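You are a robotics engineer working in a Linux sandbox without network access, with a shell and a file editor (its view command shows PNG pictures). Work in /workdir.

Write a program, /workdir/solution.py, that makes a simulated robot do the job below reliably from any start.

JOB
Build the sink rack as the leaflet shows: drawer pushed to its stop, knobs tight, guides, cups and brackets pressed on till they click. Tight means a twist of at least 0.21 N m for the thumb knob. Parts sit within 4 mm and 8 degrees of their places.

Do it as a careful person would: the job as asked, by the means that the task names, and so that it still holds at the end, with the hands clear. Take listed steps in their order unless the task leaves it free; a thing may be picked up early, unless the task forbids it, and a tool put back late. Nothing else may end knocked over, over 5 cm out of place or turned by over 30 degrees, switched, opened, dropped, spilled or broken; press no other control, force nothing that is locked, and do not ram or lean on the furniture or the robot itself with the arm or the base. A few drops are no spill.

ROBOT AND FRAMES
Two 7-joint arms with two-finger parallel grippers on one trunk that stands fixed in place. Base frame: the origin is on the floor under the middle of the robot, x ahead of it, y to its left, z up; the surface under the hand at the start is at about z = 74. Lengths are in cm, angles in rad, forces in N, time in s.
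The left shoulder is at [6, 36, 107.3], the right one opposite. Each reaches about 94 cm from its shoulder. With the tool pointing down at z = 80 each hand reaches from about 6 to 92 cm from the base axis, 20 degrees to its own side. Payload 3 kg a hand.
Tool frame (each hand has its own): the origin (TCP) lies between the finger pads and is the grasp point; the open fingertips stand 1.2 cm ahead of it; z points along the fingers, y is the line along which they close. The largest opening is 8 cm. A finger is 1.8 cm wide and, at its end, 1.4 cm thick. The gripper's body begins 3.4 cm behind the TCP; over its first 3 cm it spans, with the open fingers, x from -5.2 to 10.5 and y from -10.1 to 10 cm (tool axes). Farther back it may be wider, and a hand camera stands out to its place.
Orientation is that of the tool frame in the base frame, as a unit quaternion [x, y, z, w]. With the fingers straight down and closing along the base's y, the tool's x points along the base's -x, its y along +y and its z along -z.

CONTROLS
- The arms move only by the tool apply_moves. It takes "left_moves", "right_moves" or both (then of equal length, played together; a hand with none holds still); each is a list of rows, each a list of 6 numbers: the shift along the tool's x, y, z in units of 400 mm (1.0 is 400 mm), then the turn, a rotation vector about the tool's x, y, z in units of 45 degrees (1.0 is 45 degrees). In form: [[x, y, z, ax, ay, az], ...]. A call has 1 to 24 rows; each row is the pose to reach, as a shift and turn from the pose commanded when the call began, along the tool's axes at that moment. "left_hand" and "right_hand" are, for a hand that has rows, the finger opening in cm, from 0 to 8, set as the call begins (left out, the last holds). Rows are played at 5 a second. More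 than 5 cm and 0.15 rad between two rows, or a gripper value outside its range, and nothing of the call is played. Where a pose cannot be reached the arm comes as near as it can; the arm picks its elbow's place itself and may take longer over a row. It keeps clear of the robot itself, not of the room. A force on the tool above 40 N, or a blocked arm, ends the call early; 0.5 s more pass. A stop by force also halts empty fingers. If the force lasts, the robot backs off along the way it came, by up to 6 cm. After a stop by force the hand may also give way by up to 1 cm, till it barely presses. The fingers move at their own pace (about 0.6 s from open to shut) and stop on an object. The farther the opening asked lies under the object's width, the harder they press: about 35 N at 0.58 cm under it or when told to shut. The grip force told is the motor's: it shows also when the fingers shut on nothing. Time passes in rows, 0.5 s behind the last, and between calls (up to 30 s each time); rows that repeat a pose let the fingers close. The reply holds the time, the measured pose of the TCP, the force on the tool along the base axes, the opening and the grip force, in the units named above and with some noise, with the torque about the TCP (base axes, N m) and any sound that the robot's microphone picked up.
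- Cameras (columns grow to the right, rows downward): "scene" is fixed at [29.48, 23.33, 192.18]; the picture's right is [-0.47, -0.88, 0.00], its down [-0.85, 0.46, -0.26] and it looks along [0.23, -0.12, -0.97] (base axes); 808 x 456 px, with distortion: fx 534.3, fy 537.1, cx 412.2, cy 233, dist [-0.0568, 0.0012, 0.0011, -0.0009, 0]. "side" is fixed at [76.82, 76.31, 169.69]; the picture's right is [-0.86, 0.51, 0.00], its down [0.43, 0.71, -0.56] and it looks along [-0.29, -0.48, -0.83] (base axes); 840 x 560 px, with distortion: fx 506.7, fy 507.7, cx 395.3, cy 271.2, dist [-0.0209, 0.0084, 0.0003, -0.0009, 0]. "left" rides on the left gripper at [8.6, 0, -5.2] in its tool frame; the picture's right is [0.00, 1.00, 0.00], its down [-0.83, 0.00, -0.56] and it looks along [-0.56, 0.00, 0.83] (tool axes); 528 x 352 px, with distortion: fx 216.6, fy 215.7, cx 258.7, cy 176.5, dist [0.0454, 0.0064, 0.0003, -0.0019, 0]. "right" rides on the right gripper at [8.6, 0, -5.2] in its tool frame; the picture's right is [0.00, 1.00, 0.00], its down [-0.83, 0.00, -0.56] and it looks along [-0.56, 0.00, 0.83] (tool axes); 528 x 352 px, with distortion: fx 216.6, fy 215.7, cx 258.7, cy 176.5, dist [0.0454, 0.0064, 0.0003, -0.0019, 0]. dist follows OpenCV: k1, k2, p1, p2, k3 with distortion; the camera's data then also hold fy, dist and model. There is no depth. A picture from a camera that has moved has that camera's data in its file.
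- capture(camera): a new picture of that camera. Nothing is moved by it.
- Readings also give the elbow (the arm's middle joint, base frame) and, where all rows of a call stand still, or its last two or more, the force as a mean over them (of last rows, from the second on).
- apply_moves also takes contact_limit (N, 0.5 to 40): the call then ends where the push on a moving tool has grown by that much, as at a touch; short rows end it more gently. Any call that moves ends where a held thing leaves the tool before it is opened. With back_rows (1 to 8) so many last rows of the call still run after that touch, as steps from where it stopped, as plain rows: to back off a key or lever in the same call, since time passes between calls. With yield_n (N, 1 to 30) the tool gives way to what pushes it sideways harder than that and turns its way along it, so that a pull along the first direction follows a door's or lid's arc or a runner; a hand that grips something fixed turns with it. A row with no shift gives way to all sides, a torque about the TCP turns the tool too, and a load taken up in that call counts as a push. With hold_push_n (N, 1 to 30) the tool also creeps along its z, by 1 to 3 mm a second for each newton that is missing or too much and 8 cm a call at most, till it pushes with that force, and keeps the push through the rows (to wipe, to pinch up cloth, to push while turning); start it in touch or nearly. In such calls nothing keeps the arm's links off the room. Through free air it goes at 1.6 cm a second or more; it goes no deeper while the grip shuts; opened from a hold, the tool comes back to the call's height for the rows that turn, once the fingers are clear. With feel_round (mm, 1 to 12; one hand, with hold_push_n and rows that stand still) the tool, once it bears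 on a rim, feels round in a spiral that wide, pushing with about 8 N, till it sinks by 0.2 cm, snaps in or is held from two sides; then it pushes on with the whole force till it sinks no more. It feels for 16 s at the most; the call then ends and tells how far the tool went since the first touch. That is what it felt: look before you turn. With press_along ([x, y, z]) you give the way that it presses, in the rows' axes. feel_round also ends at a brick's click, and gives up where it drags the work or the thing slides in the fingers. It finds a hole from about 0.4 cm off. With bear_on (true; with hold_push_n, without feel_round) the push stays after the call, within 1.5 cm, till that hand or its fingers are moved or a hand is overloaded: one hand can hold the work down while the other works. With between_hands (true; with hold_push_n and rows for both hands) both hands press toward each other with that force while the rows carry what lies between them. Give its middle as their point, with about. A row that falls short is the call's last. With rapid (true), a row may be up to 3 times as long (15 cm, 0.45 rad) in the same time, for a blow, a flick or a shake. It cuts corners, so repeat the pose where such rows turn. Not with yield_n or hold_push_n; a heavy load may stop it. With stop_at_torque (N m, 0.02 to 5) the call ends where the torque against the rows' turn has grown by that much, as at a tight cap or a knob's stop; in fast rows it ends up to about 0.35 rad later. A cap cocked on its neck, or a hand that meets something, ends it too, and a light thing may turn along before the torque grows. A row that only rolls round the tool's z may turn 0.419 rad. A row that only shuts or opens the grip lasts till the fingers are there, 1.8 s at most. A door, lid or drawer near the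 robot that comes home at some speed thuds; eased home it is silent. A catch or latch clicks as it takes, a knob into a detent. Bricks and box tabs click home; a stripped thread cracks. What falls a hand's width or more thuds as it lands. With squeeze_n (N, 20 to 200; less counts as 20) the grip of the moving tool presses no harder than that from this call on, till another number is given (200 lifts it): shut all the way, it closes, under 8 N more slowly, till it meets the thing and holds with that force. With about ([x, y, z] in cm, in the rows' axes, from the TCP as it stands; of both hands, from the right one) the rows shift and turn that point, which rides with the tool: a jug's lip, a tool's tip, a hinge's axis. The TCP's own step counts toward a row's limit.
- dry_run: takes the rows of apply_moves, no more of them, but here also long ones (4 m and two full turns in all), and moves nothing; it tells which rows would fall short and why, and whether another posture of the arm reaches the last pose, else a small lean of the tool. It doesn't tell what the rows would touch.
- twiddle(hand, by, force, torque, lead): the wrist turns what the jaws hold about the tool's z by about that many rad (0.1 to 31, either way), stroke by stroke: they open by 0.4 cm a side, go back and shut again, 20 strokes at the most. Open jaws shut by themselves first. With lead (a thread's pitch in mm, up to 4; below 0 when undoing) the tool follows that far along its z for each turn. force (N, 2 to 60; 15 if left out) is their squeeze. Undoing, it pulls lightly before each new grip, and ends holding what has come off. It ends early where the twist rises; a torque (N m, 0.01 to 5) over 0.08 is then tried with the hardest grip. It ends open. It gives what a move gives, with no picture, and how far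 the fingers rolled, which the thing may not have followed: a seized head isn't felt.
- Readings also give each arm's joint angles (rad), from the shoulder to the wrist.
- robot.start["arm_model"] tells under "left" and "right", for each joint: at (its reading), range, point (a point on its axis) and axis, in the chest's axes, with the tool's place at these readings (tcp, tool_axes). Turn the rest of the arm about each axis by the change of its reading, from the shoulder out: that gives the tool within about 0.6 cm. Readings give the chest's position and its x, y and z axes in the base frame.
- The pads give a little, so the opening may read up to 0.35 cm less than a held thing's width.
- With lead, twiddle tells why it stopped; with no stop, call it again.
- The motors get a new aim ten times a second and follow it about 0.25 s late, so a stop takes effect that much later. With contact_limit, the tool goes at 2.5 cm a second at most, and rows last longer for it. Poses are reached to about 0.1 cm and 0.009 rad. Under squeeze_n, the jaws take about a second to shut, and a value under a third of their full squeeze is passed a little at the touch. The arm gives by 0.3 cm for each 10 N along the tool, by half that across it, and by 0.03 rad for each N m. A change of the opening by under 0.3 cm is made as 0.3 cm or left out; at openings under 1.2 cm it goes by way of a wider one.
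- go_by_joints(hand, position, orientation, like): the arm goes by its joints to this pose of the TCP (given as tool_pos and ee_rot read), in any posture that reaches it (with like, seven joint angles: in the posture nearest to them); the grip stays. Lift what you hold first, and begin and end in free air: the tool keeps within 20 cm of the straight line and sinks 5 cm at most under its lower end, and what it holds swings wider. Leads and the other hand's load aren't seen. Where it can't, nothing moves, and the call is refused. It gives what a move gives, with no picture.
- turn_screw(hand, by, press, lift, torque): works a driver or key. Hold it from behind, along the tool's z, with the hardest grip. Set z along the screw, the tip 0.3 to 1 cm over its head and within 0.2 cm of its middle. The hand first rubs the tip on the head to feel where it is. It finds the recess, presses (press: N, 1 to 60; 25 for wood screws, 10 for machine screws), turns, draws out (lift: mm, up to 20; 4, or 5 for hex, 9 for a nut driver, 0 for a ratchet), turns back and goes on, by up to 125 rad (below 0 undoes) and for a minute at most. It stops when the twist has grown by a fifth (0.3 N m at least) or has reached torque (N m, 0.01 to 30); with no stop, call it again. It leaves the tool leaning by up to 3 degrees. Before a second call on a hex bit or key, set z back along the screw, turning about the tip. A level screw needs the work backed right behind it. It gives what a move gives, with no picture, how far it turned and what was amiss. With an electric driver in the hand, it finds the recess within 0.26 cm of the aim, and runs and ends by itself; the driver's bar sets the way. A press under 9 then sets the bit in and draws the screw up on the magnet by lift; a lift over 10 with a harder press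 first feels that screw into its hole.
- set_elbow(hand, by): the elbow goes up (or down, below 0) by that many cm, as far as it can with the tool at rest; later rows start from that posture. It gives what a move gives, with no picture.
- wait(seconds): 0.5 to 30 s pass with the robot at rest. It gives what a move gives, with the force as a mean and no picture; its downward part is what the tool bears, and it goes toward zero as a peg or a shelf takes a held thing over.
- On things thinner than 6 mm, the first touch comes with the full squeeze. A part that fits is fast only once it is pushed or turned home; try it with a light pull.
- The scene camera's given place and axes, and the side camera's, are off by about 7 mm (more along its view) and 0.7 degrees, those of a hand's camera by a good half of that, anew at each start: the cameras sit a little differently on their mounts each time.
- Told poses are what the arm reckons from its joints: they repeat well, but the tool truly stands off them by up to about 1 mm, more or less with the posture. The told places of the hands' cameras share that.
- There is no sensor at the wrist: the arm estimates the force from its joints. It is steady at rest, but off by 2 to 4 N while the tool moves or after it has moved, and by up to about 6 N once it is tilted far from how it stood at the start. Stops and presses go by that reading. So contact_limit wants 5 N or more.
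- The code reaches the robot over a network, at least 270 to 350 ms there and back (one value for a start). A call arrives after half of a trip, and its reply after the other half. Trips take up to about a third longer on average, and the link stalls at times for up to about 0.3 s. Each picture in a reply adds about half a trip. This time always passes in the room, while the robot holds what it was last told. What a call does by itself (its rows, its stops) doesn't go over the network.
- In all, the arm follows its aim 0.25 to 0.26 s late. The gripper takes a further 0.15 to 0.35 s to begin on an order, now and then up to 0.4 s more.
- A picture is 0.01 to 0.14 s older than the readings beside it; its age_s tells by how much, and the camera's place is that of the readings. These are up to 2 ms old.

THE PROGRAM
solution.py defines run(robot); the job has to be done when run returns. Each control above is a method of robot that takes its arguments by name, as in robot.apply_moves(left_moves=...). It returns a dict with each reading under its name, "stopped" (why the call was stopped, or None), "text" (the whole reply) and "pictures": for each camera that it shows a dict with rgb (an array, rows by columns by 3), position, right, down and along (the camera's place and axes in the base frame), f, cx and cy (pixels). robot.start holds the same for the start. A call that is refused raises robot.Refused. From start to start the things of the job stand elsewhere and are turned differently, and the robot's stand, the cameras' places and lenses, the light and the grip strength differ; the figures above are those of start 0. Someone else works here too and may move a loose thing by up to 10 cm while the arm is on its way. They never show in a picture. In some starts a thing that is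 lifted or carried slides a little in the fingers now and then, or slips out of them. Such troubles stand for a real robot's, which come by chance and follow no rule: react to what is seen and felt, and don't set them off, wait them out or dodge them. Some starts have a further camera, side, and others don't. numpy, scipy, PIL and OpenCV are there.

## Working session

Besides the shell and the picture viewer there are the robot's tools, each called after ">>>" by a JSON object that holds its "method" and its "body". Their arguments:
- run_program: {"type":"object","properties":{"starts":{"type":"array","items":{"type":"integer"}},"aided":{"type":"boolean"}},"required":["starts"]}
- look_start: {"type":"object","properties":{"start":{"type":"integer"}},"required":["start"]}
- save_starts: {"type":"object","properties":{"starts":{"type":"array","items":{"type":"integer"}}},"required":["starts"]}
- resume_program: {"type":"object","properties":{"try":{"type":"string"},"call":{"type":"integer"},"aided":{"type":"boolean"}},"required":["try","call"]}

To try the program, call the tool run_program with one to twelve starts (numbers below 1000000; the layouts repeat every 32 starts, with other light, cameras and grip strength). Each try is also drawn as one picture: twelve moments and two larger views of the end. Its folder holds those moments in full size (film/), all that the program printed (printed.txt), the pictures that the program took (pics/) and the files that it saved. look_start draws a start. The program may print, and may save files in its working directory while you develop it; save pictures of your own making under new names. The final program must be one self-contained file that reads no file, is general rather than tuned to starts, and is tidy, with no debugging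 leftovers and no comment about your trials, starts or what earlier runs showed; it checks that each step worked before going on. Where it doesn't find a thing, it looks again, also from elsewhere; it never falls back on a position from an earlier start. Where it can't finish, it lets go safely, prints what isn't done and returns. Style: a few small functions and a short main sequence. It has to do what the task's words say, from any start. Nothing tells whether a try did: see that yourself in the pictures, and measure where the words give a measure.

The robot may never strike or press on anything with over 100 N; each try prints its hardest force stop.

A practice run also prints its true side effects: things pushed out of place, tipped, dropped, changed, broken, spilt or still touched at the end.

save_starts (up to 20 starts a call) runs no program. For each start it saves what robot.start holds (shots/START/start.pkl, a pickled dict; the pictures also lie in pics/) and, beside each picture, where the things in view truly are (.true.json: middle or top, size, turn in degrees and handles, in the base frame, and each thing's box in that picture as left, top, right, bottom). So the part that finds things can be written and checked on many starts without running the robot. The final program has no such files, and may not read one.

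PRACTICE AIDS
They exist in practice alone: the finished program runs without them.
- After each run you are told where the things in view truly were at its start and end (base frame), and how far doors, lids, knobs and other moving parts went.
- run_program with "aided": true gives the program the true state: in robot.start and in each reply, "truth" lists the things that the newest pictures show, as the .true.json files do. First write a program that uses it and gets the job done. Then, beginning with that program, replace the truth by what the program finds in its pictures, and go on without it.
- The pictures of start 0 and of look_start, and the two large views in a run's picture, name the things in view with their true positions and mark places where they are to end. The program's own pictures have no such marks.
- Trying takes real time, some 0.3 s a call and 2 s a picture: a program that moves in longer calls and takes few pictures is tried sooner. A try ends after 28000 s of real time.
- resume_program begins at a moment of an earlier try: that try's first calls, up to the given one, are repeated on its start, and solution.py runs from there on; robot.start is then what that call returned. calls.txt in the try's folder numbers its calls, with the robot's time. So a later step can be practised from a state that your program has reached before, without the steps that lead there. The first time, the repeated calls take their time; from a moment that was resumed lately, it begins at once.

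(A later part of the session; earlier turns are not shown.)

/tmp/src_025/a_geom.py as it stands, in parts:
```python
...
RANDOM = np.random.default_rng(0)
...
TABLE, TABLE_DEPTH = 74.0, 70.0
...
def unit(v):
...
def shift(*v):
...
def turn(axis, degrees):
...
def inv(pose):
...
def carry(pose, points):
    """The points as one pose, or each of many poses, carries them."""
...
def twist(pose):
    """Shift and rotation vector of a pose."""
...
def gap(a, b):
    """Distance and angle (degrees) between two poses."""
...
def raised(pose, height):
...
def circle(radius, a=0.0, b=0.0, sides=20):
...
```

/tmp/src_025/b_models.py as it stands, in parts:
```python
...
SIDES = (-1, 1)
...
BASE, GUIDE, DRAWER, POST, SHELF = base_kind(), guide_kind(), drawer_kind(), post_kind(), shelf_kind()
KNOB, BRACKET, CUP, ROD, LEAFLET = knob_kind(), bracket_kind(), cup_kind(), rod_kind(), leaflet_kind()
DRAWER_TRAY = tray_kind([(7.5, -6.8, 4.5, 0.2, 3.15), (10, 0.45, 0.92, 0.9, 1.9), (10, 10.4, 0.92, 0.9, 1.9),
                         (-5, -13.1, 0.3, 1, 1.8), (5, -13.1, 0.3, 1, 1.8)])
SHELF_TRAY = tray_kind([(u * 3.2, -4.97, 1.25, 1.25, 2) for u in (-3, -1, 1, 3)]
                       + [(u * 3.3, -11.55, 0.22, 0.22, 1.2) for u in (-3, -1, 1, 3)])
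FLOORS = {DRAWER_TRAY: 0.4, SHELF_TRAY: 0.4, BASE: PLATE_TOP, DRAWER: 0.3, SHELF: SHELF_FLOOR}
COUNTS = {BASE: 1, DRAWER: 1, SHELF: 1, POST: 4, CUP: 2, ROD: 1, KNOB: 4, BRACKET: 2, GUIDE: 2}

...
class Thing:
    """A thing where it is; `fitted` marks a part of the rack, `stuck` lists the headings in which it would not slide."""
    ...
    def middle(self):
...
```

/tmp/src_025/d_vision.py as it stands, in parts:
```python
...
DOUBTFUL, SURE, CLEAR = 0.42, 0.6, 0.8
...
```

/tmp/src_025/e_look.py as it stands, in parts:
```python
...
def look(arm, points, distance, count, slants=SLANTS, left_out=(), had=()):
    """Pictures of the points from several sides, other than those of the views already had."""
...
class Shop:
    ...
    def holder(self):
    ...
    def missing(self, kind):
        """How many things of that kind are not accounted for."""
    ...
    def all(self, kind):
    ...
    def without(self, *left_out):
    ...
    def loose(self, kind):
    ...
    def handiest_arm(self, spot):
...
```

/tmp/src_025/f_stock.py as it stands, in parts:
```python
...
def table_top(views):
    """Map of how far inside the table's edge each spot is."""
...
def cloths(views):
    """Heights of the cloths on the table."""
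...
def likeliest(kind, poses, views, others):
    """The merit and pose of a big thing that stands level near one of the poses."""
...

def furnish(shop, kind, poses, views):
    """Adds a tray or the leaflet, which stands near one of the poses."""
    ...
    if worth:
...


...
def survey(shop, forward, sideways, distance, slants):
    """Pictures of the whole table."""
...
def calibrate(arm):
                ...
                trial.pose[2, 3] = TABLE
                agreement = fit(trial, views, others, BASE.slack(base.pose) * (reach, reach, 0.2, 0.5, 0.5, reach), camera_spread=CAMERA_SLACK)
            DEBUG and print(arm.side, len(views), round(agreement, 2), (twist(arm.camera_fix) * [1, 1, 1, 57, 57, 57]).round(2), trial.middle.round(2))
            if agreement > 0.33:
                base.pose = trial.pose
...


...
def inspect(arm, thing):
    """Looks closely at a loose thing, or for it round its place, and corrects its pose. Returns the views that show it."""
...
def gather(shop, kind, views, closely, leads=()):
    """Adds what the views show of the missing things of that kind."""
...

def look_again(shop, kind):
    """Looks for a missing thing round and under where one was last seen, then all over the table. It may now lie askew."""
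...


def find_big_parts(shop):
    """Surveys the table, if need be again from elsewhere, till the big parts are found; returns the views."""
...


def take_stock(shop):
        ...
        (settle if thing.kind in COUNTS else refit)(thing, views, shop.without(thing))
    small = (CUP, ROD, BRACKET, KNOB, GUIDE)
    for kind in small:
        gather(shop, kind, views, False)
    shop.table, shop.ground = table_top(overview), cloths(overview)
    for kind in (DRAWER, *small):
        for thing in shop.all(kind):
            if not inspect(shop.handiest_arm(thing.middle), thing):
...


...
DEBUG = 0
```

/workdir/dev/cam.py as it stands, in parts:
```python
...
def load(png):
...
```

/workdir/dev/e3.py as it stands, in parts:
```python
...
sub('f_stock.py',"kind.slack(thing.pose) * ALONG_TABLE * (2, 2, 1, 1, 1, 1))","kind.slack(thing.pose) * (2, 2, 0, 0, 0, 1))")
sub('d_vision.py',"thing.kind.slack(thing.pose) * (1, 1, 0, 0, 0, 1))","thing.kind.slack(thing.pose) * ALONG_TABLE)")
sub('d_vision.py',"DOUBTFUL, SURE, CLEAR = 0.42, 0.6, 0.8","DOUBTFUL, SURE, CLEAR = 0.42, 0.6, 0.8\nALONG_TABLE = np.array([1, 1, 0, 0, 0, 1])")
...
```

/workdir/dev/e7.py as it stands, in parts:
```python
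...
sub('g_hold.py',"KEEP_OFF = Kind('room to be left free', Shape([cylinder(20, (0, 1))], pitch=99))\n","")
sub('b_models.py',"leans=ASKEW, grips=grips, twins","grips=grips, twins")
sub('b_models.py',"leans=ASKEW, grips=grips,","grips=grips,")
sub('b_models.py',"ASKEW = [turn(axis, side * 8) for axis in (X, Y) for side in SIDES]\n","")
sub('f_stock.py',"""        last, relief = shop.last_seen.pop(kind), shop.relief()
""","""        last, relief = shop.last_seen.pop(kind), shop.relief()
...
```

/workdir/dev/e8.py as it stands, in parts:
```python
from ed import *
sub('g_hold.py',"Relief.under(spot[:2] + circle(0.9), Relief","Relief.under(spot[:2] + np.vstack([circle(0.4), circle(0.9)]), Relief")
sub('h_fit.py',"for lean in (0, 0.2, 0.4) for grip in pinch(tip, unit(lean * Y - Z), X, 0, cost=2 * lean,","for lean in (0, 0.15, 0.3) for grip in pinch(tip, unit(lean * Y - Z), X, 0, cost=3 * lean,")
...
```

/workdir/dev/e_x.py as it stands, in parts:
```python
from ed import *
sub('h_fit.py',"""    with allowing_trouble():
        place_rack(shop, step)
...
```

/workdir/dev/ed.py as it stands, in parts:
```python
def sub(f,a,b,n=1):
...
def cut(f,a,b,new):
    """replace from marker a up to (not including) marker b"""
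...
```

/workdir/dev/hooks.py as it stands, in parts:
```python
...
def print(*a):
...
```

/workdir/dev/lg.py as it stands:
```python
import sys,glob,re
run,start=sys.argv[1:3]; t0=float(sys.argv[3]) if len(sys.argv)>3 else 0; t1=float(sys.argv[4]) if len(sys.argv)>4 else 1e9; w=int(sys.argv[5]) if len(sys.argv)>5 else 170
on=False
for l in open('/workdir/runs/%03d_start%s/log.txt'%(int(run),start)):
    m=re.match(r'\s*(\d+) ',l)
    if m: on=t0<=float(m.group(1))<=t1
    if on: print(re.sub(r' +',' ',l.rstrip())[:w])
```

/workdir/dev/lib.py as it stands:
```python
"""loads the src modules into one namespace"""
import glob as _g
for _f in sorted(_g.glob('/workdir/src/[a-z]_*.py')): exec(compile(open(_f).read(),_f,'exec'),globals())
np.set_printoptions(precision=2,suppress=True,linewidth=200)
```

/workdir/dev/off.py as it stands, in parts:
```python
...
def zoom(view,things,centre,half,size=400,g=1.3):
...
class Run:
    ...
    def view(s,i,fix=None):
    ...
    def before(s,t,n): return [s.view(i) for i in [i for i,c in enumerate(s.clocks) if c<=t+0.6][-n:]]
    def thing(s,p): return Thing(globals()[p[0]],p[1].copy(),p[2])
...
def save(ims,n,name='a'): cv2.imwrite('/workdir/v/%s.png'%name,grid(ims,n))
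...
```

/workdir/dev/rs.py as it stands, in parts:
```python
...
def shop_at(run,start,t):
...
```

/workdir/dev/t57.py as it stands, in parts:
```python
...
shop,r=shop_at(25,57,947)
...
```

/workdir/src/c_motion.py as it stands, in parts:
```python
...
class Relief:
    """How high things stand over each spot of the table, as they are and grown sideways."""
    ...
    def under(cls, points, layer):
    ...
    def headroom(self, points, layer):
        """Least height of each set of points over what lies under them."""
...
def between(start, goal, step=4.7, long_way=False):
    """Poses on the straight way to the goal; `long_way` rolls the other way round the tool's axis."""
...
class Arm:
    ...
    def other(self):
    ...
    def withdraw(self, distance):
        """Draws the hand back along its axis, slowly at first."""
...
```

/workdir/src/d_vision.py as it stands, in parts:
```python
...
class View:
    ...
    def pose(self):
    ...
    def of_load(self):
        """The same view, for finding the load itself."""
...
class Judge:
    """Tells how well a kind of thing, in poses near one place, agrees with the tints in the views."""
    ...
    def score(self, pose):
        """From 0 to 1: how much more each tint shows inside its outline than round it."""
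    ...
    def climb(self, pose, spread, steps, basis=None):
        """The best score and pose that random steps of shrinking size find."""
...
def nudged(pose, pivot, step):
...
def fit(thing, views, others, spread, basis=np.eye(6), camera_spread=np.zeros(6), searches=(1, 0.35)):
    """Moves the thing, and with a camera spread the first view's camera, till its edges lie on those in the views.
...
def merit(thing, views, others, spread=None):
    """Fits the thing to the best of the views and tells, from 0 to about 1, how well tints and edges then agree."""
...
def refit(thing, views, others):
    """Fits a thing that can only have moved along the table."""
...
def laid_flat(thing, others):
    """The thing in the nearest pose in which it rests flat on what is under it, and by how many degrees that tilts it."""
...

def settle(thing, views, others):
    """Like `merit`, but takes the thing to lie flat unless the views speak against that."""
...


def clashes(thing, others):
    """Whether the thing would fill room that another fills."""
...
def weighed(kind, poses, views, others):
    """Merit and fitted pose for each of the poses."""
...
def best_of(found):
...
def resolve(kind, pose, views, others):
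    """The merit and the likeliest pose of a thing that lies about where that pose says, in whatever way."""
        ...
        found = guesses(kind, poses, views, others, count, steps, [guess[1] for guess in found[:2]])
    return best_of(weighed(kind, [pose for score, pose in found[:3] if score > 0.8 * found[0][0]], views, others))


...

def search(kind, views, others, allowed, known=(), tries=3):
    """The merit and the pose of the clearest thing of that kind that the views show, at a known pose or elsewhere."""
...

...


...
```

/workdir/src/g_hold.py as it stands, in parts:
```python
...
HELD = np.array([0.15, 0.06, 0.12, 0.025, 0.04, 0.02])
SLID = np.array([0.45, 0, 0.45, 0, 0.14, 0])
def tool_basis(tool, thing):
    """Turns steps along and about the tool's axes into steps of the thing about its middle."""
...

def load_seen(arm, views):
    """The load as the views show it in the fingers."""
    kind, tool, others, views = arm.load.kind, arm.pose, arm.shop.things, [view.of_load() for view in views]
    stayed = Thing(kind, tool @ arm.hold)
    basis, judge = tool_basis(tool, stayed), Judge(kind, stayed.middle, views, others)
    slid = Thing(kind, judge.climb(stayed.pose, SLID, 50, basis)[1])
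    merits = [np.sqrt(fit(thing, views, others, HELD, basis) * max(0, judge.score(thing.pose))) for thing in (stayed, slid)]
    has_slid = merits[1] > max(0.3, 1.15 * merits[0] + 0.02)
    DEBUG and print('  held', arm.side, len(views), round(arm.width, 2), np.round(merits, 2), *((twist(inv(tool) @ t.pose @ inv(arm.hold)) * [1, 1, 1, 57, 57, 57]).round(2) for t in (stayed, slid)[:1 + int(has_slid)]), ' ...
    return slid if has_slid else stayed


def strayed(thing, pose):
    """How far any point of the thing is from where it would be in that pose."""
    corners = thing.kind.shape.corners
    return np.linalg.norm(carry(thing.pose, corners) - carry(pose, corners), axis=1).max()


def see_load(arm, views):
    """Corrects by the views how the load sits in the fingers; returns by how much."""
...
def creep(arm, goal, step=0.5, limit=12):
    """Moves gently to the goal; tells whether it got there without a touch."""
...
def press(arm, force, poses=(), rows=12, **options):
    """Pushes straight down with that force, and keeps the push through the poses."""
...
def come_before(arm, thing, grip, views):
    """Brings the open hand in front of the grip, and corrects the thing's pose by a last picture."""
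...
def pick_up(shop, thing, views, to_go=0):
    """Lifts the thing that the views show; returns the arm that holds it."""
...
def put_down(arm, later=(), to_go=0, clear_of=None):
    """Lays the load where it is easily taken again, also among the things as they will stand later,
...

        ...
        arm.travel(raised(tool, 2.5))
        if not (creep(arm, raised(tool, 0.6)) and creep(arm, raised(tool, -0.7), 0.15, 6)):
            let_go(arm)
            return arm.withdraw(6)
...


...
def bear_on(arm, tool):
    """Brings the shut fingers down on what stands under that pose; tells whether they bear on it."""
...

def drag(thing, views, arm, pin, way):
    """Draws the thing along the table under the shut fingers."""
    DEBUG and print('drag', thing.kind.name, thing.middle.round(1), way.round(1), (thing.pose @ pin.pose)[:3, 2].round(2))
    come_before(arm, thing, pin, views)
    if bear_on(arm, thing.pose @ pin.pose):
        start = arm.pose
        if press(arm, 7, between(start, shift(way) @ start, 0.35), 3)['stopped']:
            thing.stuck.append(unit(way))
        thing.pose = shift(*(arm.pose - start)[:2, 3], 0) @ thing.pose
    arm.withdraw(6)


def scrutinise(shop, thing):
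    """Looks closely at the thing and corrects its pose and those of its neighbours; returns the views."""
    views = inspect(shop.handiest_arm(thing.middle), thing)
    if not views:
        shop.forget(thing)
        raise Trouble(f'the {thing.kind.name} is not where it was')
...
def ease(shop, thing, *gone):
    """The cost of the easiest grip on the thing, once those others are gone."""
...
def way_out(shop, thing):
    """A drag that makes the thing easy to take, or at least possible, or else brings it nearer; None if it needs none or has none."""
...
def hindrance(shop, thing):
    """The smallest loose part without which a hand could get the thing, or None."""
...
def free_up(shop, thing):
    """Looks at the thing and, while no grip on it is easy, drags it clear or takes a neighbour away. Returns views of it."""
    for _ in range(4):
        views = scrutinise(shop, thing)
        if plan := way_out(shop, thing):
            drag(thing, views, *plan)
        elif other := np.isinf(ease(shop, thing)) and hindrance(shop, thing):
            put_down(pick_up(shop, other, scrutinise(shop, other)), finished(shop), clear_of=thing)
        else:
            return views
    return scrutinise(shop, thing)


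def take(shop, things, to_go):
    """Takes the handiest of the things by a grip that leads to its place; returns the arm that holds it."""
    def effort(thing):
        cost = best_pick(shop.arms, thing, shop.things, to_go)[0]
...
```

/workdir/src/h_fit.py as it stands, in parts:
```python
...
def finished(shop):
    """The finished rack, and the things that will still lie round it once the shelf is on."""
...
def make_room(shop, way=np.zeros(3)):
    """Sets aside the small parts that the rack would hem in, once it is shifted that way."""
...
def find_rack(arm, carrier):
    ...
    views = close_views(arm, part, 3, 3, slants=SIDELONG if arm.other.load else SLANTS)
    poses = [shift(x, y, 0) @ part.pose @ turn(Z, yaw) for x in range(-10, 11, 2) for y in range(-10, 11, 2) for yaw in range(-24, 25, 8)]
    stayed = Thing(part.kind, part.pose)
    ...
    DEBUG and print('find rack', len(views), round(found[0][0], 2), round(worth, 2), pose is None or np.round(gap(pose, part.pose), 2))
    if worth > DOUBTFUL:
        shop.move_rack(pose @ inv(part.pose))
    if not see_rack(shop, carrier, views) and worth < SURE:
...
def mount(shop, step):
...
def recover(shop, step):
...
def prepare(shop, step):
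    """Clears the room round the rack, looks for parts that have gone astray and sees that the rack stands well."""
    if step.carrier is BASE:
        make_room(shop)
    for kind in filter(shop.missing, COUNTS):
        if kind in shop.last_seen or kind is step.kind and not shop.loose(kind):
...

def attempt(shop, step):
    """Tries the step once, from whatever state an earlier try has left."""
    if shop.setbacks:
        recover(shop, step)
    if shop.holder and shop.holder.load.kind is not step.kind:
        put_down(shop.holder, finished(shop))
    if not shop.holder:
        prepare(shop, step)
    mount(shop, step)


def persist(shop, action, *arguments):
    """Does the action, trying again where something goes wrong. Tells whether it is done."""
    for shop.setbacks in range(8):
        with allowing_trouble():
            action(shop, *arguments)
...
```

View /workdir/v/a.png

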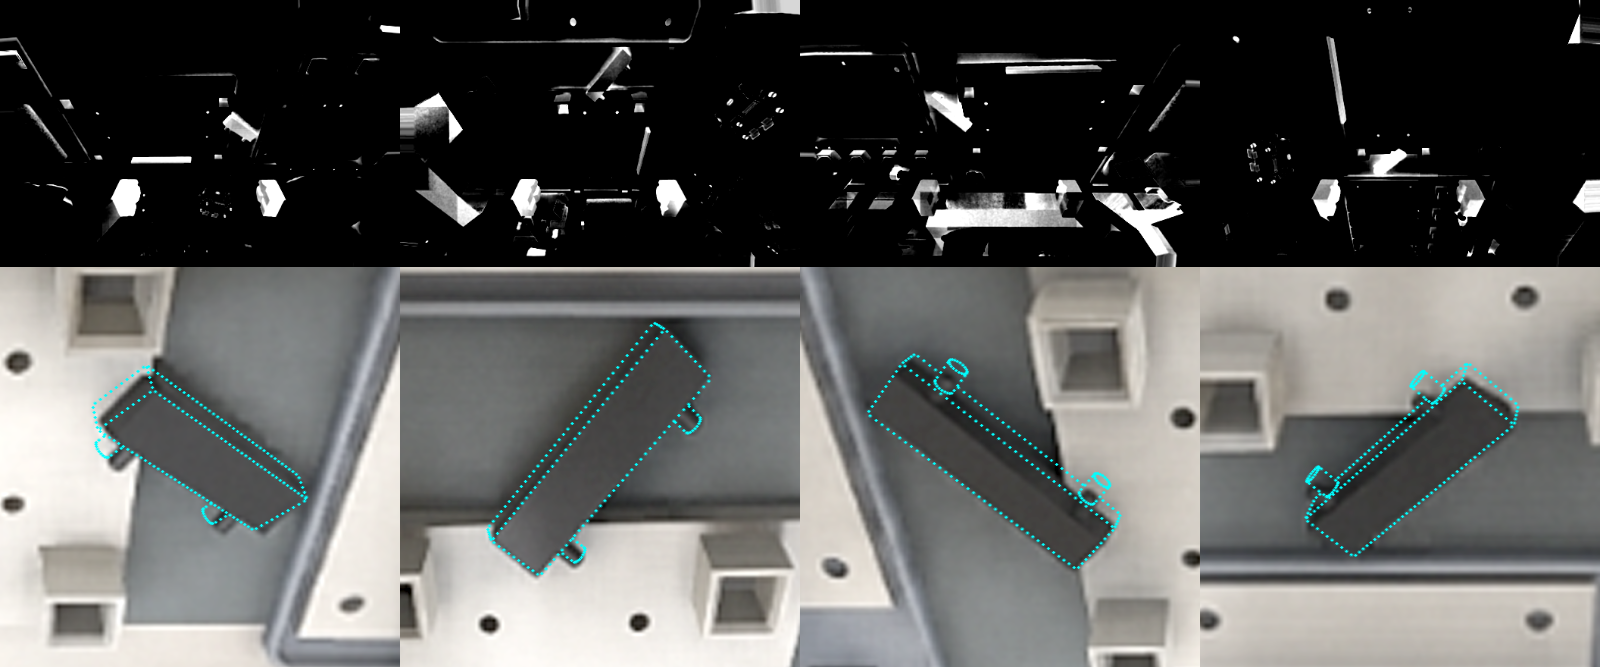

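```bash
cd /workdir/dev; cat >> t57.py <<'E'
def propped(thing, others):
    flat = laid_flat(thing, others)[0]
    points = carry(flat.pose, thing.kind.shape.points)
    sunk = Relief.under(points, Relief(others, np.full(Relief.SIZE, TABLE)).top) - points[:, 2]
    slopes = np.mgrid[-0.5:0.51:0.025, -0.5:0.51:0.025].reshape(2, -1).T
    lifts = (np.where(sunk < 3, sunk, -np.inf) - slopes @ (points - flat.middle)[:, :2].T).max(1)
    a, b = slopes[lifts.argmin()]
    return nudged(flat.pose, flat.middle, np.r_[0, 0, lifts.min(), b, -a, 0])
for k in range(4):
  w,p=resolve(GUIDE,shift(true)@turn(Y,90)@shift(-GUIDE.shape.middle),views,things); q=propped(Thing(GUIDE,p),things); print(round(w,2),carry(q,GUIDE.shape.middle),q[:3,:3].round(2).tolist())
  t=Thing(GUIDE,q); print('  ',round(settle(t,views,things),2),t.middle,t.pose[:3,:3].round(2).tolist(),clashes(t,things))
save([zoom(v,[t],true,6,400) for v in views],4)
E
python t57.py | tail -8
```

```text
0.56 [66.25 30.42 75.36] [[-0.07, -0.67, -0.74], [-0.2, -0.72, 0.66], [-0.98, 0.2, -0.08]]
   0.72 [66.29 30.48 75.3 ] [[0.04, -0.64, -0.77], [-0.3, -0.74, 0.6], [-0.95, 0.2, -0.22]] False
0.56 [66.27 30.42 75.36] [[-0.07, -0.66, -0.75], [-0.2, -0.73, 0.66], [-0.98, 0.2, -0.08]]
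   0.73 [66.28 30.48 75.3 ] [[0.04, -0.64, -0.77], [-0.3, -0.74, 0.6], [-0.95, 0.2, -0.23]] False
0.5 [66.1  30.66 75.62] [[-0.32, -0.67, -0.67], [0.1, -0.72, 0.68], [-0.94, 0.15, 0.3]]
   0.48 [66.18 30.67 75.59] [[-0.27, -0.65, -0.71], [-0.02, -0.74, 0.67], [-0.96, 0.19, 0.19]] False
0.57 [66.28 30.41 75.36] [[-0.07, -0.65, -0.75], [-0.2, -0.73, 0.65], [-0.98, 0.2, -0.08]]
   0.72 [66.29 30.48 75.3 ] [[0.04, -0.64, -0.77], [-0.3, -0.74, 0.6], [-0.95, 0.2, -0.23]] False
```

View /workdir/v/a.png

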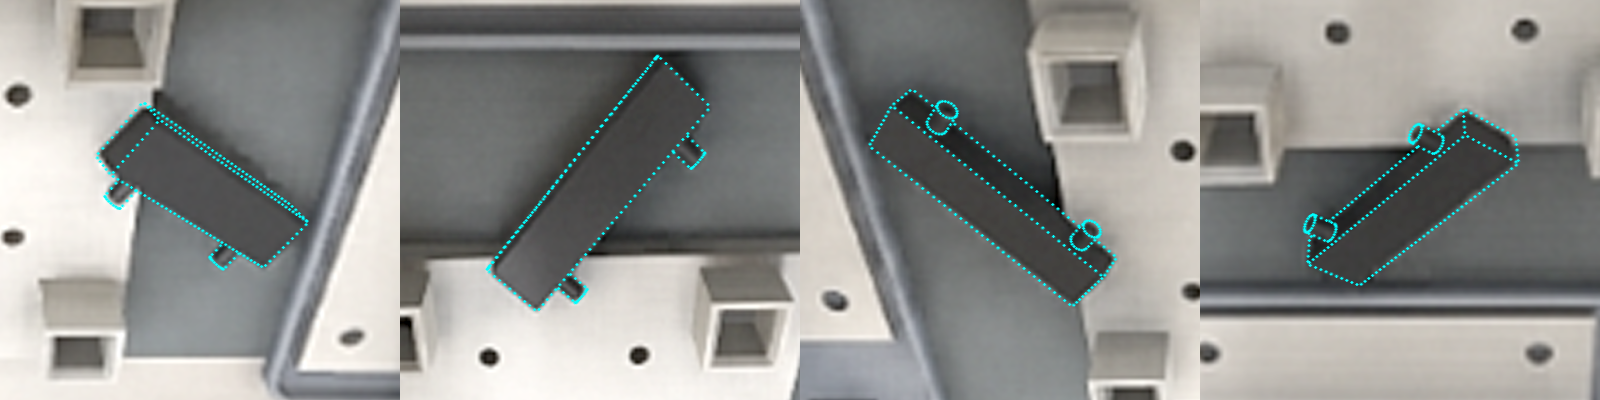

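```bash
cd /workdir/dev; cat > /tmp/p5.py <<'E'
import sys; sys.path.insert(0,'/workdir/dev')
from ed import *
sub('d_vision.py','def settle(thing','''def propped(thing, others):
    """The pose in which the thing would lean on the edges that lie under it, as a list that is empty if it would lie flat."""
    flat = laid_flat(thing, others)[0]
    low = [other for other in others if other.middle[2] < flat.middle[2] + 5]
    points, slopes = carry(flat.pose, thing.kind.shape.points), np.mgrid[-20:21, -20:21].reshape(2, -1).T / 40
    sunk = Relief.under(points, Relief(low, np.full(Relief.SIZE, TABLE)).top) - points[:, 2]
    lifts = (np.where(sunk < 3, sunk, -3) - slopes @ (points - flat.middle)[:, :2].T).max(1)
    along_x, along_y = slopes[lifts.argmin()]
    return [nudged(flat.pose, flat.middle, np.r_[0, 0, lifts.min(), along_y, -along_x, 0])] * int(abs(lifts.min()) > 0.15)


def settle(thing''')
sub('d_vision.py',"""    return best_of(weighed(kind, [pose for score, pose in found[:3] if score > 0.8 * found[0][0]], views, others))
""","""    best = best_of(weighed(kind, [pose for score, pose in found[:3] if score > 0.8 * found[0][0]], views, others))
    leaning = [lean for pose in (best[1], found[0][1]) if pose is not None for lean in propped(Thing(kind, pose), others)]
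    return best_of([best, *weighed(kind, leaning, views, others)])
""")
cut('g_hold.py','def load_seen','def strayed','''def load_seen(arm, views):
    """The load as the views show it in the fingers: where it was, slid a little or, if neither agrees with them, slid far."""
    def fitted(pose):
        thing = Thing(kind, pose)
        return np.sqrt(fit(thing, views, others, HELD, basis) * max(0, judge.score(thing.pose))), thing

    kind, tool, others, views = arm.load.kind, arm.pose, arm.shop.things, [view.of_load() for view in views]
    held = Thing(kind, tool @ arm.hold)
    basis, judge = tool_basis(tool, held), Judge(kind, held.middle, views, others, margin=2.5)
    stayed, slid = fitted(held.pose), fitted(judge.climb(held.pose, SLID, 50, basis)[1])
    if max(stayed[0], slid[0]) < 0.33:
        poses = [tool @ shift(x, 0, z) @ turn(Y, angle) @ arm.hold for x in (-0.8, 0, 0.8) for z in (-0.8, 0, 0.8) for angle in range(-90, 91, 10)]
        slid = best_of([slid, *(fitted(judge.climb(pose, SLID, 50, basis)[1]) for pose in sorted(poses, key=judge.score)[-3:])])
    has_slid = slid[0] > max(0.3, 1.15 * stayed[0] + 0.02)
    DEBUG and print('  held', arm.side, len(views), round(arm.width, 2), np.round([stayed[0], slid[0]], 2), *((twist(inv(tool) @ t[1].pose @ inv(arm.hold)) * [1, 1, 1, 57, 57, 57]).round(2) for t in (stayed, slid)[:1 + int(has_slid)]), 'SLID' * int(has_slid))
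    return (slid if has_slid else stayed)[1]


''')
E
python /tmp/p5.py; python t57.py | tail -22 | head -14; python lg.py 25 54 1750 2150 150 | grep -n -E "held|hold|clasp|pick"
```

```text
0.51 [66.09 30.65 74.77] [[0.08, -0.7, -0.71], [-0.12, -0.72, 0.69], [-0.99, 0.03, -0.14]]
0.73 [66.28 30.48 75.3 ] [[0.04, -0.64, -0.77], [-0.3, -0.74, 0.6], [-0.95, 0.2, -0.23]]
0.73 [66.28 30.48 75.3 ] [[0.04, -0.64, -0.77], [-0.3, -0.74, 0.6], [-0.95, 0.2, -0.23]]
0.41910730797171847 0.7456108630339586 4
[75.4 41.7 74.8] 0.26
[48.9 -1.  74.7] 0.16
[67.  31.3 74.7] 0.37
[55.3  1.  75.9] 0.27
[71.3 56.6 75.1] 0.26
[58.6 56.4 75.2] 0.24
[ 56.9 -25.3  75. ] 0.49
[40.3 -9.3 75.1] 0.19
[74.8 42.  74.7] 0.11
[ 39.  -28.3  74.4] 0.0
13:1844 pick knob [41.2 50.4 75.4] left [0.2 0. 3.1] 2.8 0.7 8.5 0.0 0.45 [-0. -0. -1.]
16:1854 clasp left 2.8 2.6 44.2 [ 1. -0.4 0.4] 0.01
17:1857 held left 1 2.6 [0.48 0.49] [-0.07 -0.01 0.01 0.02 -0.21 -0. ]
20:1872 held left 2 2.6 [0.44 0.36] [ 0.04 0.01 0. -0.05 1.44 -0.61]
21:1879 clasp right 1.6 1.51 44.2 [-4. 0.6 -0.5] -0.02
22:1883 held right 2 1.51 [0.52 0.52] [ 0. 0. -0.03 -0.11 -0.34 0.01]
31:1944 pick knob [ 65.3 -23.8 75.6] right [0.6 0. 1. ] 1.6 0.7 6.7 1.7 0.08 [-0.17 0.26 -0.95]
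35:1960 clasp right 1.6 1.48 44.0 [-2.1 0.3 -1.9] -0.01
36:1963 held right 1 1.48 [0.19 0.42] [ 0.21 -0. 0.19 0. 0.91 -0.03] [ 0.18 -0. 1.31 0.06 -21.04 -0.07] SLID
39:1972 held right 2 1.48 [0.09 0.27] [-0.01 -0.01 -0.05 0.04 0.8 0.14]
40:1979 clasp left 2.8 0.0 30.4 [ 1.4 0.1 -4.6] 0.03
41:1986 the left hand did not get hold of the knob
46:2009 held right 2 1.48 [0.1 0.24] [-0.13 0. 0.03 -0.06 2.24 -0.04]
47:2016 clasp left 2.8 0.0 30.2 [ 3.5 0.2 -3.3] -0.01
48:2022 the left hand did not get hold of the knob
53:2046 held right 2 1.48 [0.09 0.2 ] [-0.08 0.03 0.07 -0.23 0.22 -0.5 ]
54:2053 clasp left 2.8 0.0 34.1 [ 1. -0.4 -0.8] -0.03
55:2060 the left hand did not get hold of the knob
60:2082 held right 2 1.48 [0.1 0.21] [-0.05 0.01 -0.11 -0.07 -0.46 -0.2 ]
61:2089 clasp left 2.8 0.0 33.8 [ 2. 0.7 -1. ] -0.06
62:2096 the left hand did not get hold of the knob
67:2122 held right 2 1.48 [0.12 0.2 ] [ 0.18 0.03 0.16 -0.25 1.68 -0.6 ]
68:2129 clasp left 2.8 0.0 30.2 [1.3 2. 3.3] -0.06
69:2136 the left hand did not get hold of the knob
```

```bash
cd /workdir/dev; cat > /tmp/p6.py <<'E'
import sys; sys.path.insert(0,'/workdir/dev')
from ed import *
sub('d_vision.py',"known=(), tries=3):","known=(), tries=4):")
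E
python /tmp/p6.py; python lg.py 25 57 2600 3400 150 | grep -E "gather|inspect guide" | head -20; cat > t57b.py <<'E'
from rs import *
import sys
true=np.array([66.2,30.5,75.4])
for t0,t1 in ((925,948),(1053,1168)):
    shop,r=shop_at(25,57,t1); views=r.at(t0,t1)
    things=[t for t in shop.things if not (t.kind is GUIDE and np.linalg.norm(t.middle-(41.7,-19.1,74.4))>2)]
    for k in range(4):
        c=time.process_time(); w,p=search(GUIDE,views,things,shop.at_hand); print(t0,len(views),round(w,2),carry(p,GUIDE.shape.middle).round(1),round(time.process_time()-c,1))
E
python t57b.py; cat > t54.py <<'E'
from rs import *
import lib; lib.DEBUG=1
ims=[]
for t in (1963,1972,2009,2046,2082):
    shop,r=shop_at(25,54,t); views=r.before(t,1+(t>1963)); arm=shop.holder
    for k in range(2): s=load_seen(arm,views)
    ims+=[zoom(v.of_load(),[s],s.middle,4,300) for v in views]
save(ims[1:],4)
E
python t54.py
```

```text
2635 gather guide 0.47 [74.6 -6.8 74.9]
2653 inspect guide [74.6 -6.8 74.9] 2 0.3 [ 13.7 174.8]
2664 inspect guide [74.6 -6.8 74.9] 2 0.35 [13.7 92.1]
2664 gather guide 0.61 [66.2 30.5 75.3]
2688 inspect guide [66.2 30.5 75.3] 2 0.25 [ 3. 135.]
2700 inspect guide [66.2 30.5 75.3] 2 0.31 [ 9.6 49. ]
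2700 gather guide 0.4 [ 74.6 -15.7 74.9]
2839 gather guide 0.62 [ 52.9 -19.6 75.7]
2856 inspect guide [ 52.9 -19.6 75.7] 2 0.41 [ 9.3 163.5]
2867 inspect guide [ 52.9 -19.6 75.7] 2 0.62 [0.2 5.2]
2884 inspect guide [ 53. -19.6 75.7] 3 0.49 [ 10.1 164.9]
2884 gather guide 0.51 [95.4 40. 75.4]
2904 inspect guide [95.4 40. 75.4] 1 0.43 [0.1 0. ]
2911 inspect guide [95.4 40.1 75.4] 2 0.4 [ 12.8 141.8]
2911 gather guide 0.48 [75.3 -7. 75.8]
2932 inspect guide [75.3 -7. 75.8] 2 0.4 [ 2. 71.8]
2944 inspect guide [75.3 -7. 75.8] 2 0.36 [ 9. 10.]
3083 gather guide 0.43 [71.3 40.1 76.2]
3113 inspect guide [71.3 40.1 76.2] 2 0.54 [ 13.6 173.4]
3126 inspect guide [84.1 37. 74.5] 2 0.51 [ 13.4 170.9]
925 4 0.78 [ 91.2 -11.6  75.4] 9.6
925 4 0.72 [66.3 30.5 75.3] 12.1
925 4 0.72 [66.3 30.5 75.3] 12.9
925 4 0.72 [66.3 30.5 75.3] 11.5
1053 31 0.78 [66.3 30.5 75.3] 19.7
1053 31 0.39 [64.7 40.1 76.2] 18.3
1053 31 0.45 [66.1 30.7 74.9] 20.1
1053 31 0.68 [66.3 30.5 75.3] 19.5
  held right 1 1.48 [0.13 0.43] [ 0.05 -0.01  0.09  0.02  1.06  0.02] [  0.08  -0.     1.39   0.07 -21.11  -0.07] SLID
  held right 1 1.48 [0.13 0.56] [ 0.05 -0.01  0.09  0.02  1.13  0.01] [ -0.37  -0.     1.64  -0.03 107.25  -0.02] SLID
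  held right 2 1.48 [0.1  0.58] [ 0.06 -0.   -0.03  0.06  0.29 -0.07] [ -0.28   0.     1.62   0.04 109.44   0.05] SLID
  held right 2 1.48 [0.1  0.39] [ 0.06 -0.   -0.03  0.05  0.22 -0.11] [-0.14  0.01  1.3  -0.44 97.42 -0.49] SLID
  held right 2 1.48 [0.12 0.38] [-0.13  0.01  0.03 -0.06  2.26 -0.  ] [ 0.34 -0.03  1.16  0.27 82.66  0.45] SLID
  held right 2 1.48 [0.11 0.4 ] [-0.13  0.01  0.03 -0.06  2.33 -0.03] [ 0.1  -0.02  1.14  0.36 91.54  0.49] SLID
  held right 2 1.48 [0.09 0.46] [-0.09  0.03  0.07 -0.25  0.15 -0.53] [ -0.32  -0.01   1.57  -0.2  110.35  -0.06] SLID
  held right 2 1.48 [0.08 0.36] [-0.09  0.03  0.07 -0.23  0.16 -0.51] [-0.38 -0.03  1.5   0.53 99.78  0.85] SLID
  held right 2 1.48 [0.1 0.4] [-0.07  0.01 -0.13 -0.11 -0.7  -0.16] [-0.13 -0.02  1.14 -0.3  90.37 -0.2 ] SLID
  held right 2 1.48 [0.09 0.43] [-0.07  0.02 -0.14 -0.14 -0.82 -0.22] [-0.17 -0.02  1.14 -0.41 92.23 -0.23] SLID
```

View /workdir/v/a.png

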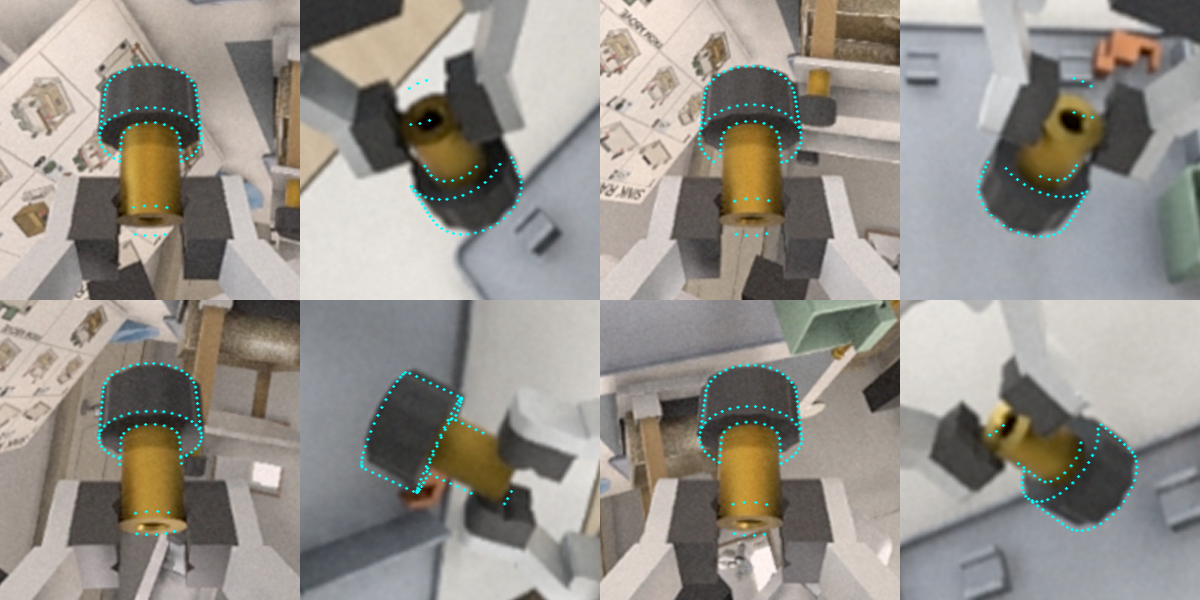

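```bash
cd /workdir/dev; cat > /tmp/p7.py <<'E'
import sys; sys.path.insert(0,'/workdir/dev')
from ed import *
sub('g_hold.py',"for x in (-0.8, 0, 0.8) for z in (-0.8, 0, 0.8) for angle in range(-90, 91, 10)]","for x in (-0.8, 0, 0.8) for z in (-0.8, 0, 0.8, 1.6) for angle in range(-120, 121, 10)]")
sub('f_stock.py','def furnish(','''def relocate(thing, views, others):
    """The merit and pose of a big thing that stands where it stood, or has been pushed somewhat with all that is fitted on it."""
    poses = [shift(x, y, 0) @ thing.pose @ turn(Z, yaw) for x in range(-12, 13, 2) for y in range(-12, 13, 2) for yaw in range(-24, 25, 8)]
    stayed, apart_from_it = Thing(thing.kind, thing.pose), [other for other in others if not (other.fitted and thing.fitted)]
    return best_of([(1.1 * refit(stayed, views, others), stayed.pose), likeliest(thing.kind, poses, views, apart_from_it)])


def furnish(''')
cut('f_stock.py','def look_again','def find_big_parts','''def find_loose_parts(shop, views, sure):
    """Adds the missing parts that the views show, and looks closely at all but those that it is sure of."""
    for kind in COUNTS:
        gather(shop, kind, views, False)
    for kind in COUNTS:
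        for thing in shop.loose(kind):
            if thing not in sure and not inspect(shop.handiest_arm(thing.middle), thing):
                shop.things.remove(thing)
        gather(shop, kind, views, True)


def review(shop):
    """Surveys the table closely, and finds anew the trays and the loose parts that are no longer where they were."""
    forward = np.arange(RANDOM.uniform(36, 46), 92, 16)
    sideways = np.array([(14, 31, 48, 65), (2, -15, -32, -49)]) + RANDOM.uniform(-6, 6)
    views = survey(shop, forward, sideways, 21, (5, 15, 28))
    for thing in [thing for kind in COUNTS for thing in shop.loose(kind)]:
        thing.stuck.clear()
        if merit(Thing(thing.kind, thing.pose), views, shop.without(thing)) < DOUBTFUL:
            DEBUG and print('review: gone', thing.kind.name, thing.middle.round(1))
            shop.things.remove(thing)
    for tray in shop.all(DRAWER_TRAY) + shop.all(SHELF_TRAY):
        worth, pose = relocate(tray, views, shop.without(tray))
        DEBUG and print('review: tray', round(worth, 2), pose is None or np.round(gap(pose, tray.pose), 1))
        if worth > DOUBTFUL:
            tray.pose = pose
    find_loose_parts(shop, views, list(shop.things))


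def look_again(shop, kind):
    """Looks for a missing thing round and under where one was last seen, then all over the table. It may now lie askew."""
    if kind in shop.last_seen:
        last, relief = shop.last_seen.pop(kind), shop.relief()
        kind.leans = kind.leans or [turn(axis, side * 8) for axis in (X, Y) for side in SIDES]
        last.pose = raised(last.pose, -relief.headroom(carry(last.pose, kind.shape.points), relief.top))
        shop.things.append(last)
        ring = last.middle + np.c_[circle(5, sides=8), np.zeros(8)]
        views = look(shop.handiest_arm(last.middle), ring, 22 + kind.shape.radius / 2, 4, (10, 25, 40), [last])
        shop.things.remove(last)
        gather(shop, kind, views, True, [last.pose])
    if shop.missing(kind):
        review(shop)


''')
cut('f_stock.py','    small = (CUP, ROD','\n\nCAMERA_SLACK','''    shop.table, shop.ground = table_top(overview), cloths(overview)
    find_loose_parts(shop, views, shop.without(*shop.all(DRAWER)))
''')
sub('b_models.py',"CUP: 2, ROD: 1, KNOB: 4, BRACKET: 2, GUIDE: 2}","CUP: 2, ROD: 1, BRACKET: 2, KNOB: 4, GUIDE: 2}")
cut('h_fit.py',"    poses = [shift(x, y, 0) @ part.pose","    if worth > DOUBTFUL:\n        shop.move_rack","""    worth, pose = relocate(part, views, shop.without(part))
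    DEBUG and print('find rack', len(views), round(worth, 2), pose is None or np.round(gap(pose, part.pose), 2))
""")
cut('g_hold.py',"    for _ in range(4):\n        views = scrutinise","def take(","""    views = scrutinise(shop, thing)
    for _ in range(4):
        if plan := way_out(shop, thing):
            views = drag(thing, views, *plan)
        elif other := np.isinf(ease(shop, thing)) and hindrance(shop, thing):
            put_down(pick_up(shop, other, scrutinise(shop, other)), finished(shop), clear_of=thing)
            views = scrutinise(shop, thing)
        else:
            break
    return views


""")
cut('g_hold.py','def drag(thing','def scrutinise','''def drag(thing, views, arm, pin, way):
    """Draws the thing along the table under the shut fingers; returns views of where it then is."""
    DEBUG and print('drag', thing.kind.name, thing.middle.round(1), way.round(1), (thing.pose @ pin.pose)[:3, 2].round(2))
    come_before(arm, thing, pin, views)
    origin, stopped = thing.middle, False
    if bear_on(arm, thing.pose @ pin.pose):
        start = arm.pose
        stopped = press(arm, 7, between(start, shift(way) @ start, 0.35), 3)['stopped']
        thing.pose = shift(*(arm.pose - start)[:2, 3], 0) @ thing.pose
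    arm.withdraw(6)
    views = scrutinise(arm.shop, thing)
    if stopped or (thing.middle - origin) @ way < 0.3 * way @ way:
        thing.stuck.append(unit(way))
    return views


''')
cut('h_fit.py','def attempt(','def persist','''def attempt(shop, step):
    """Tries the step once, from whatever state an earlier try has left. A load that has failed twice is taken afresh."""
    if shop.setbacks:
        recover(shop, step)
    if shop.holder and (shop.holder.load.kind is not step.kind or shop.setbacks % 2 == 0):
        put_down(shop.holder, finished(shop))
    if not shop.holder:
        prepare(shop, step)
    mount(shop, step)


''')
sub('h_fit.py',"    if step.carrier is BASE:\n        make_room(shop)\n","    if shop.setbacks in (4, 8):\n        review(shop)\n    if step.carrier is BASE:\n        make_room(shop)\n")
sub('h_fit.py',"in range(8):\n        with allowing","in range(11):\n        with allowing")
sub('g_hold.py',"creep(arm, raised(tool, -0.7), 0.15, 6)):\n            let_go","creep(arm, raised(tool, -1.8), 0.15, 6)):\n            let_go")
E
python /tmp/p7.py; sed -i 's/^FORCE=.*/FORCE={}/' m_try.py; python build.py hooks.py m_try.py; python names.py; python lg.py 25 102 330 2000 130 | grep -v -E "held|options|meeting|clasp|front|shift|touch|height|rack" | head -70
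```

```text
2630 lines
unused ['borrow', 'run']
args all 1311
args all 2207
args all 342
args all 1087
args all 1946
attr shop __dict__ 2590
 332 inspect knob [32. 39.2 75.4] 2 1.08 [0.1 0. ]
 353 inspect guide [ 63.2 -44.2 74.5] 2 0.99 [0. 0.5]
 361 inspect guide [ 46.8 -44.8 74.5] 2 0.86 [0.1 5.3]
 364 CHECKPOINT 0 130
 372 inspect guide [ 63.3 -44.2 74.5] 2 0.93 [0. 0.4]
 372 pick guide [ 63.2 -44.3 74.5] right [-0.9 1.1 1. ] 2 0.7 6.0 0.0 0.5 [ 0. -0. -1.]
 460 SOUND heard: snap
 460 press 14.0 {} heard: snap
 470 check guide 1.01 1 [ 0. -0. -0.16 -0.26 0.04 -0.08] 0.16 0.3
 473 CHECKPOINT 1 193
 482 inspect guide [ 46.8 -44.8 74.4] 2 1.04 [0.1 0.6]
 482 pick guide [ 46.8 -44.9 74.5] right [-1.2 1.1 1. ] 2 0.7 8.9 0.9 0.38 [-0.27 -0.04 -0.96]
 563 the guide has left the right hand
 616 gather guide 0.83 [58. -1.1 76.7]
 632 inspect guide [58. -1.1 76.7] 2 0.75 [0. 0.]
 644 inspect guide [58. -1. 76.7] 2 0.75 [0. 0.]
 644 pick guide [58. -1. 76.7] left [0. 0. 0.] 1 0.7 12.0 4.0 0.6 [-0. 0. -1.]
 743 press 14.0 {}
 746 press 28 {}
 751 the other arm is in the way
 771 press 14.0 {}
 775 press 28 {}
 780 press home guide left 0.0 [0. 0. 3.2]
 795 press 30 {}
 799 press home guide right 0.0 [-0. 0. 3.2]
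 820 press 30 {}
 836 check guide 1.01 1 [ 0.2 0.1 0.01 -0.24 -0. -0.26] 0.23 0.3
 836 the guide does not sit right
 871 inspect guide [58.1 -1.2 76. ] 2 1.0 [ 2. 180.]
 871 pick guide [58.1 -1.2 76.7] left [0. 0. 0.] 1 0.7 12.1 4.0 0.6 [-0. 0. -1.]
 969 SOUND heard: snap
 969 press 14.0 {} heard: snap
 978 check guide 0.98 2 [ 0. 0.01 -0.15 0.23 0.24 -0.01] 0.15 0.3
 981 CHECKPOINT 2 440
1000 inspect drawer [ 58. -18.7 77.4] 2 0.09 [15.1 57.8]
1009 inspect drawer [ 58. -18.7 77.4] 2 0 True
1009 the drawer is not where it was
1057 gather drawer 0.41 [38.7 42.4 77.4]
1171 gather drawer 0.12 [ 44.9 -20.4 77.3]
1171 a drawer is nowhere to be seen
1307 gather drawer 0.35 [ 43.6 -19.5 77.4]
1307 a drawer is nowhere to be seen
1398 gather drawer 0.95 [ 43.6 -19.6 77.3]
1412 inspect drawer [ 43.6 -19.6 77.3] 2 0.35 [1.5 9.1]
1421 inspect drawer [ 43.6 -19.6 77.3] 2 0.42 [ 0. 180.]
1439 inspect drawer [ 44.9 -20.4 77.3] 3 0.43 [0. 0.]
1439 gather drawer 0.32 [28.7 53.5 77. ]
1439 a drawer is nowhere to be seen
1556 gather drawer 0.5 [ 43.6 -19.5 77.3]
1578 inspect drawer [ 43.6 -19.5 77.3] 2 0.6 [ 2. 13.8]
1587 inspect drawer [ 43.6 -19.9 79. ] 2 0.59 [ 1.3 20.7]
1598 inspect drawer [ 43.5 -19.4 78.2] 2 0.67 [ 1.2 179.1]
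1614 inspect drawer [ 44.9 -20.5 77.5] 3 0.58 [0.2 2.5]
1614 the drawer is not where it was
1670 gather drawer 0.65 [ 44.9 -20.4 77.3]
1686 inspect drawer [ 44.9 -20.4 77.3] 2 0.54 [0. 0.1]
1694 inspect drawer [ 44.9 -20.4 77.3] 2 0.57 [0.1 0.1]
1712 inspect drawer [ 45. -20.5 77.4] 3 0.51 [ 1. 179.8]
1712 gather drawer 0.48 [75.8 66.9 78. ]
1725 inspect drawer [75.8 66.9 78. ] 2 0.29 [ 9.3 75.1]
1734 inspect drawer [75.8 66.9 78. ] 2 0.13 [ 7.9 73.4]
1734 gather drawer 0.42 [79.9 68.6 77.5]
1855 gather drawer 0.55 [ 44.9 -20.5 77.3]
1867 inspect drawer [ 44.9 -20.5 77.3] 2 0.56 [0.1 0.1]
1875 inspect drawer [ 45. -20.5 77.4] 2 0.54 [0. 0.2]
1895 inspect drawer [ 45. -20.5 77.4] 3 0.45 [0.1 0.3]
1895 gather drawer 0 True
1895 a drawer is nowhere to be seen
```

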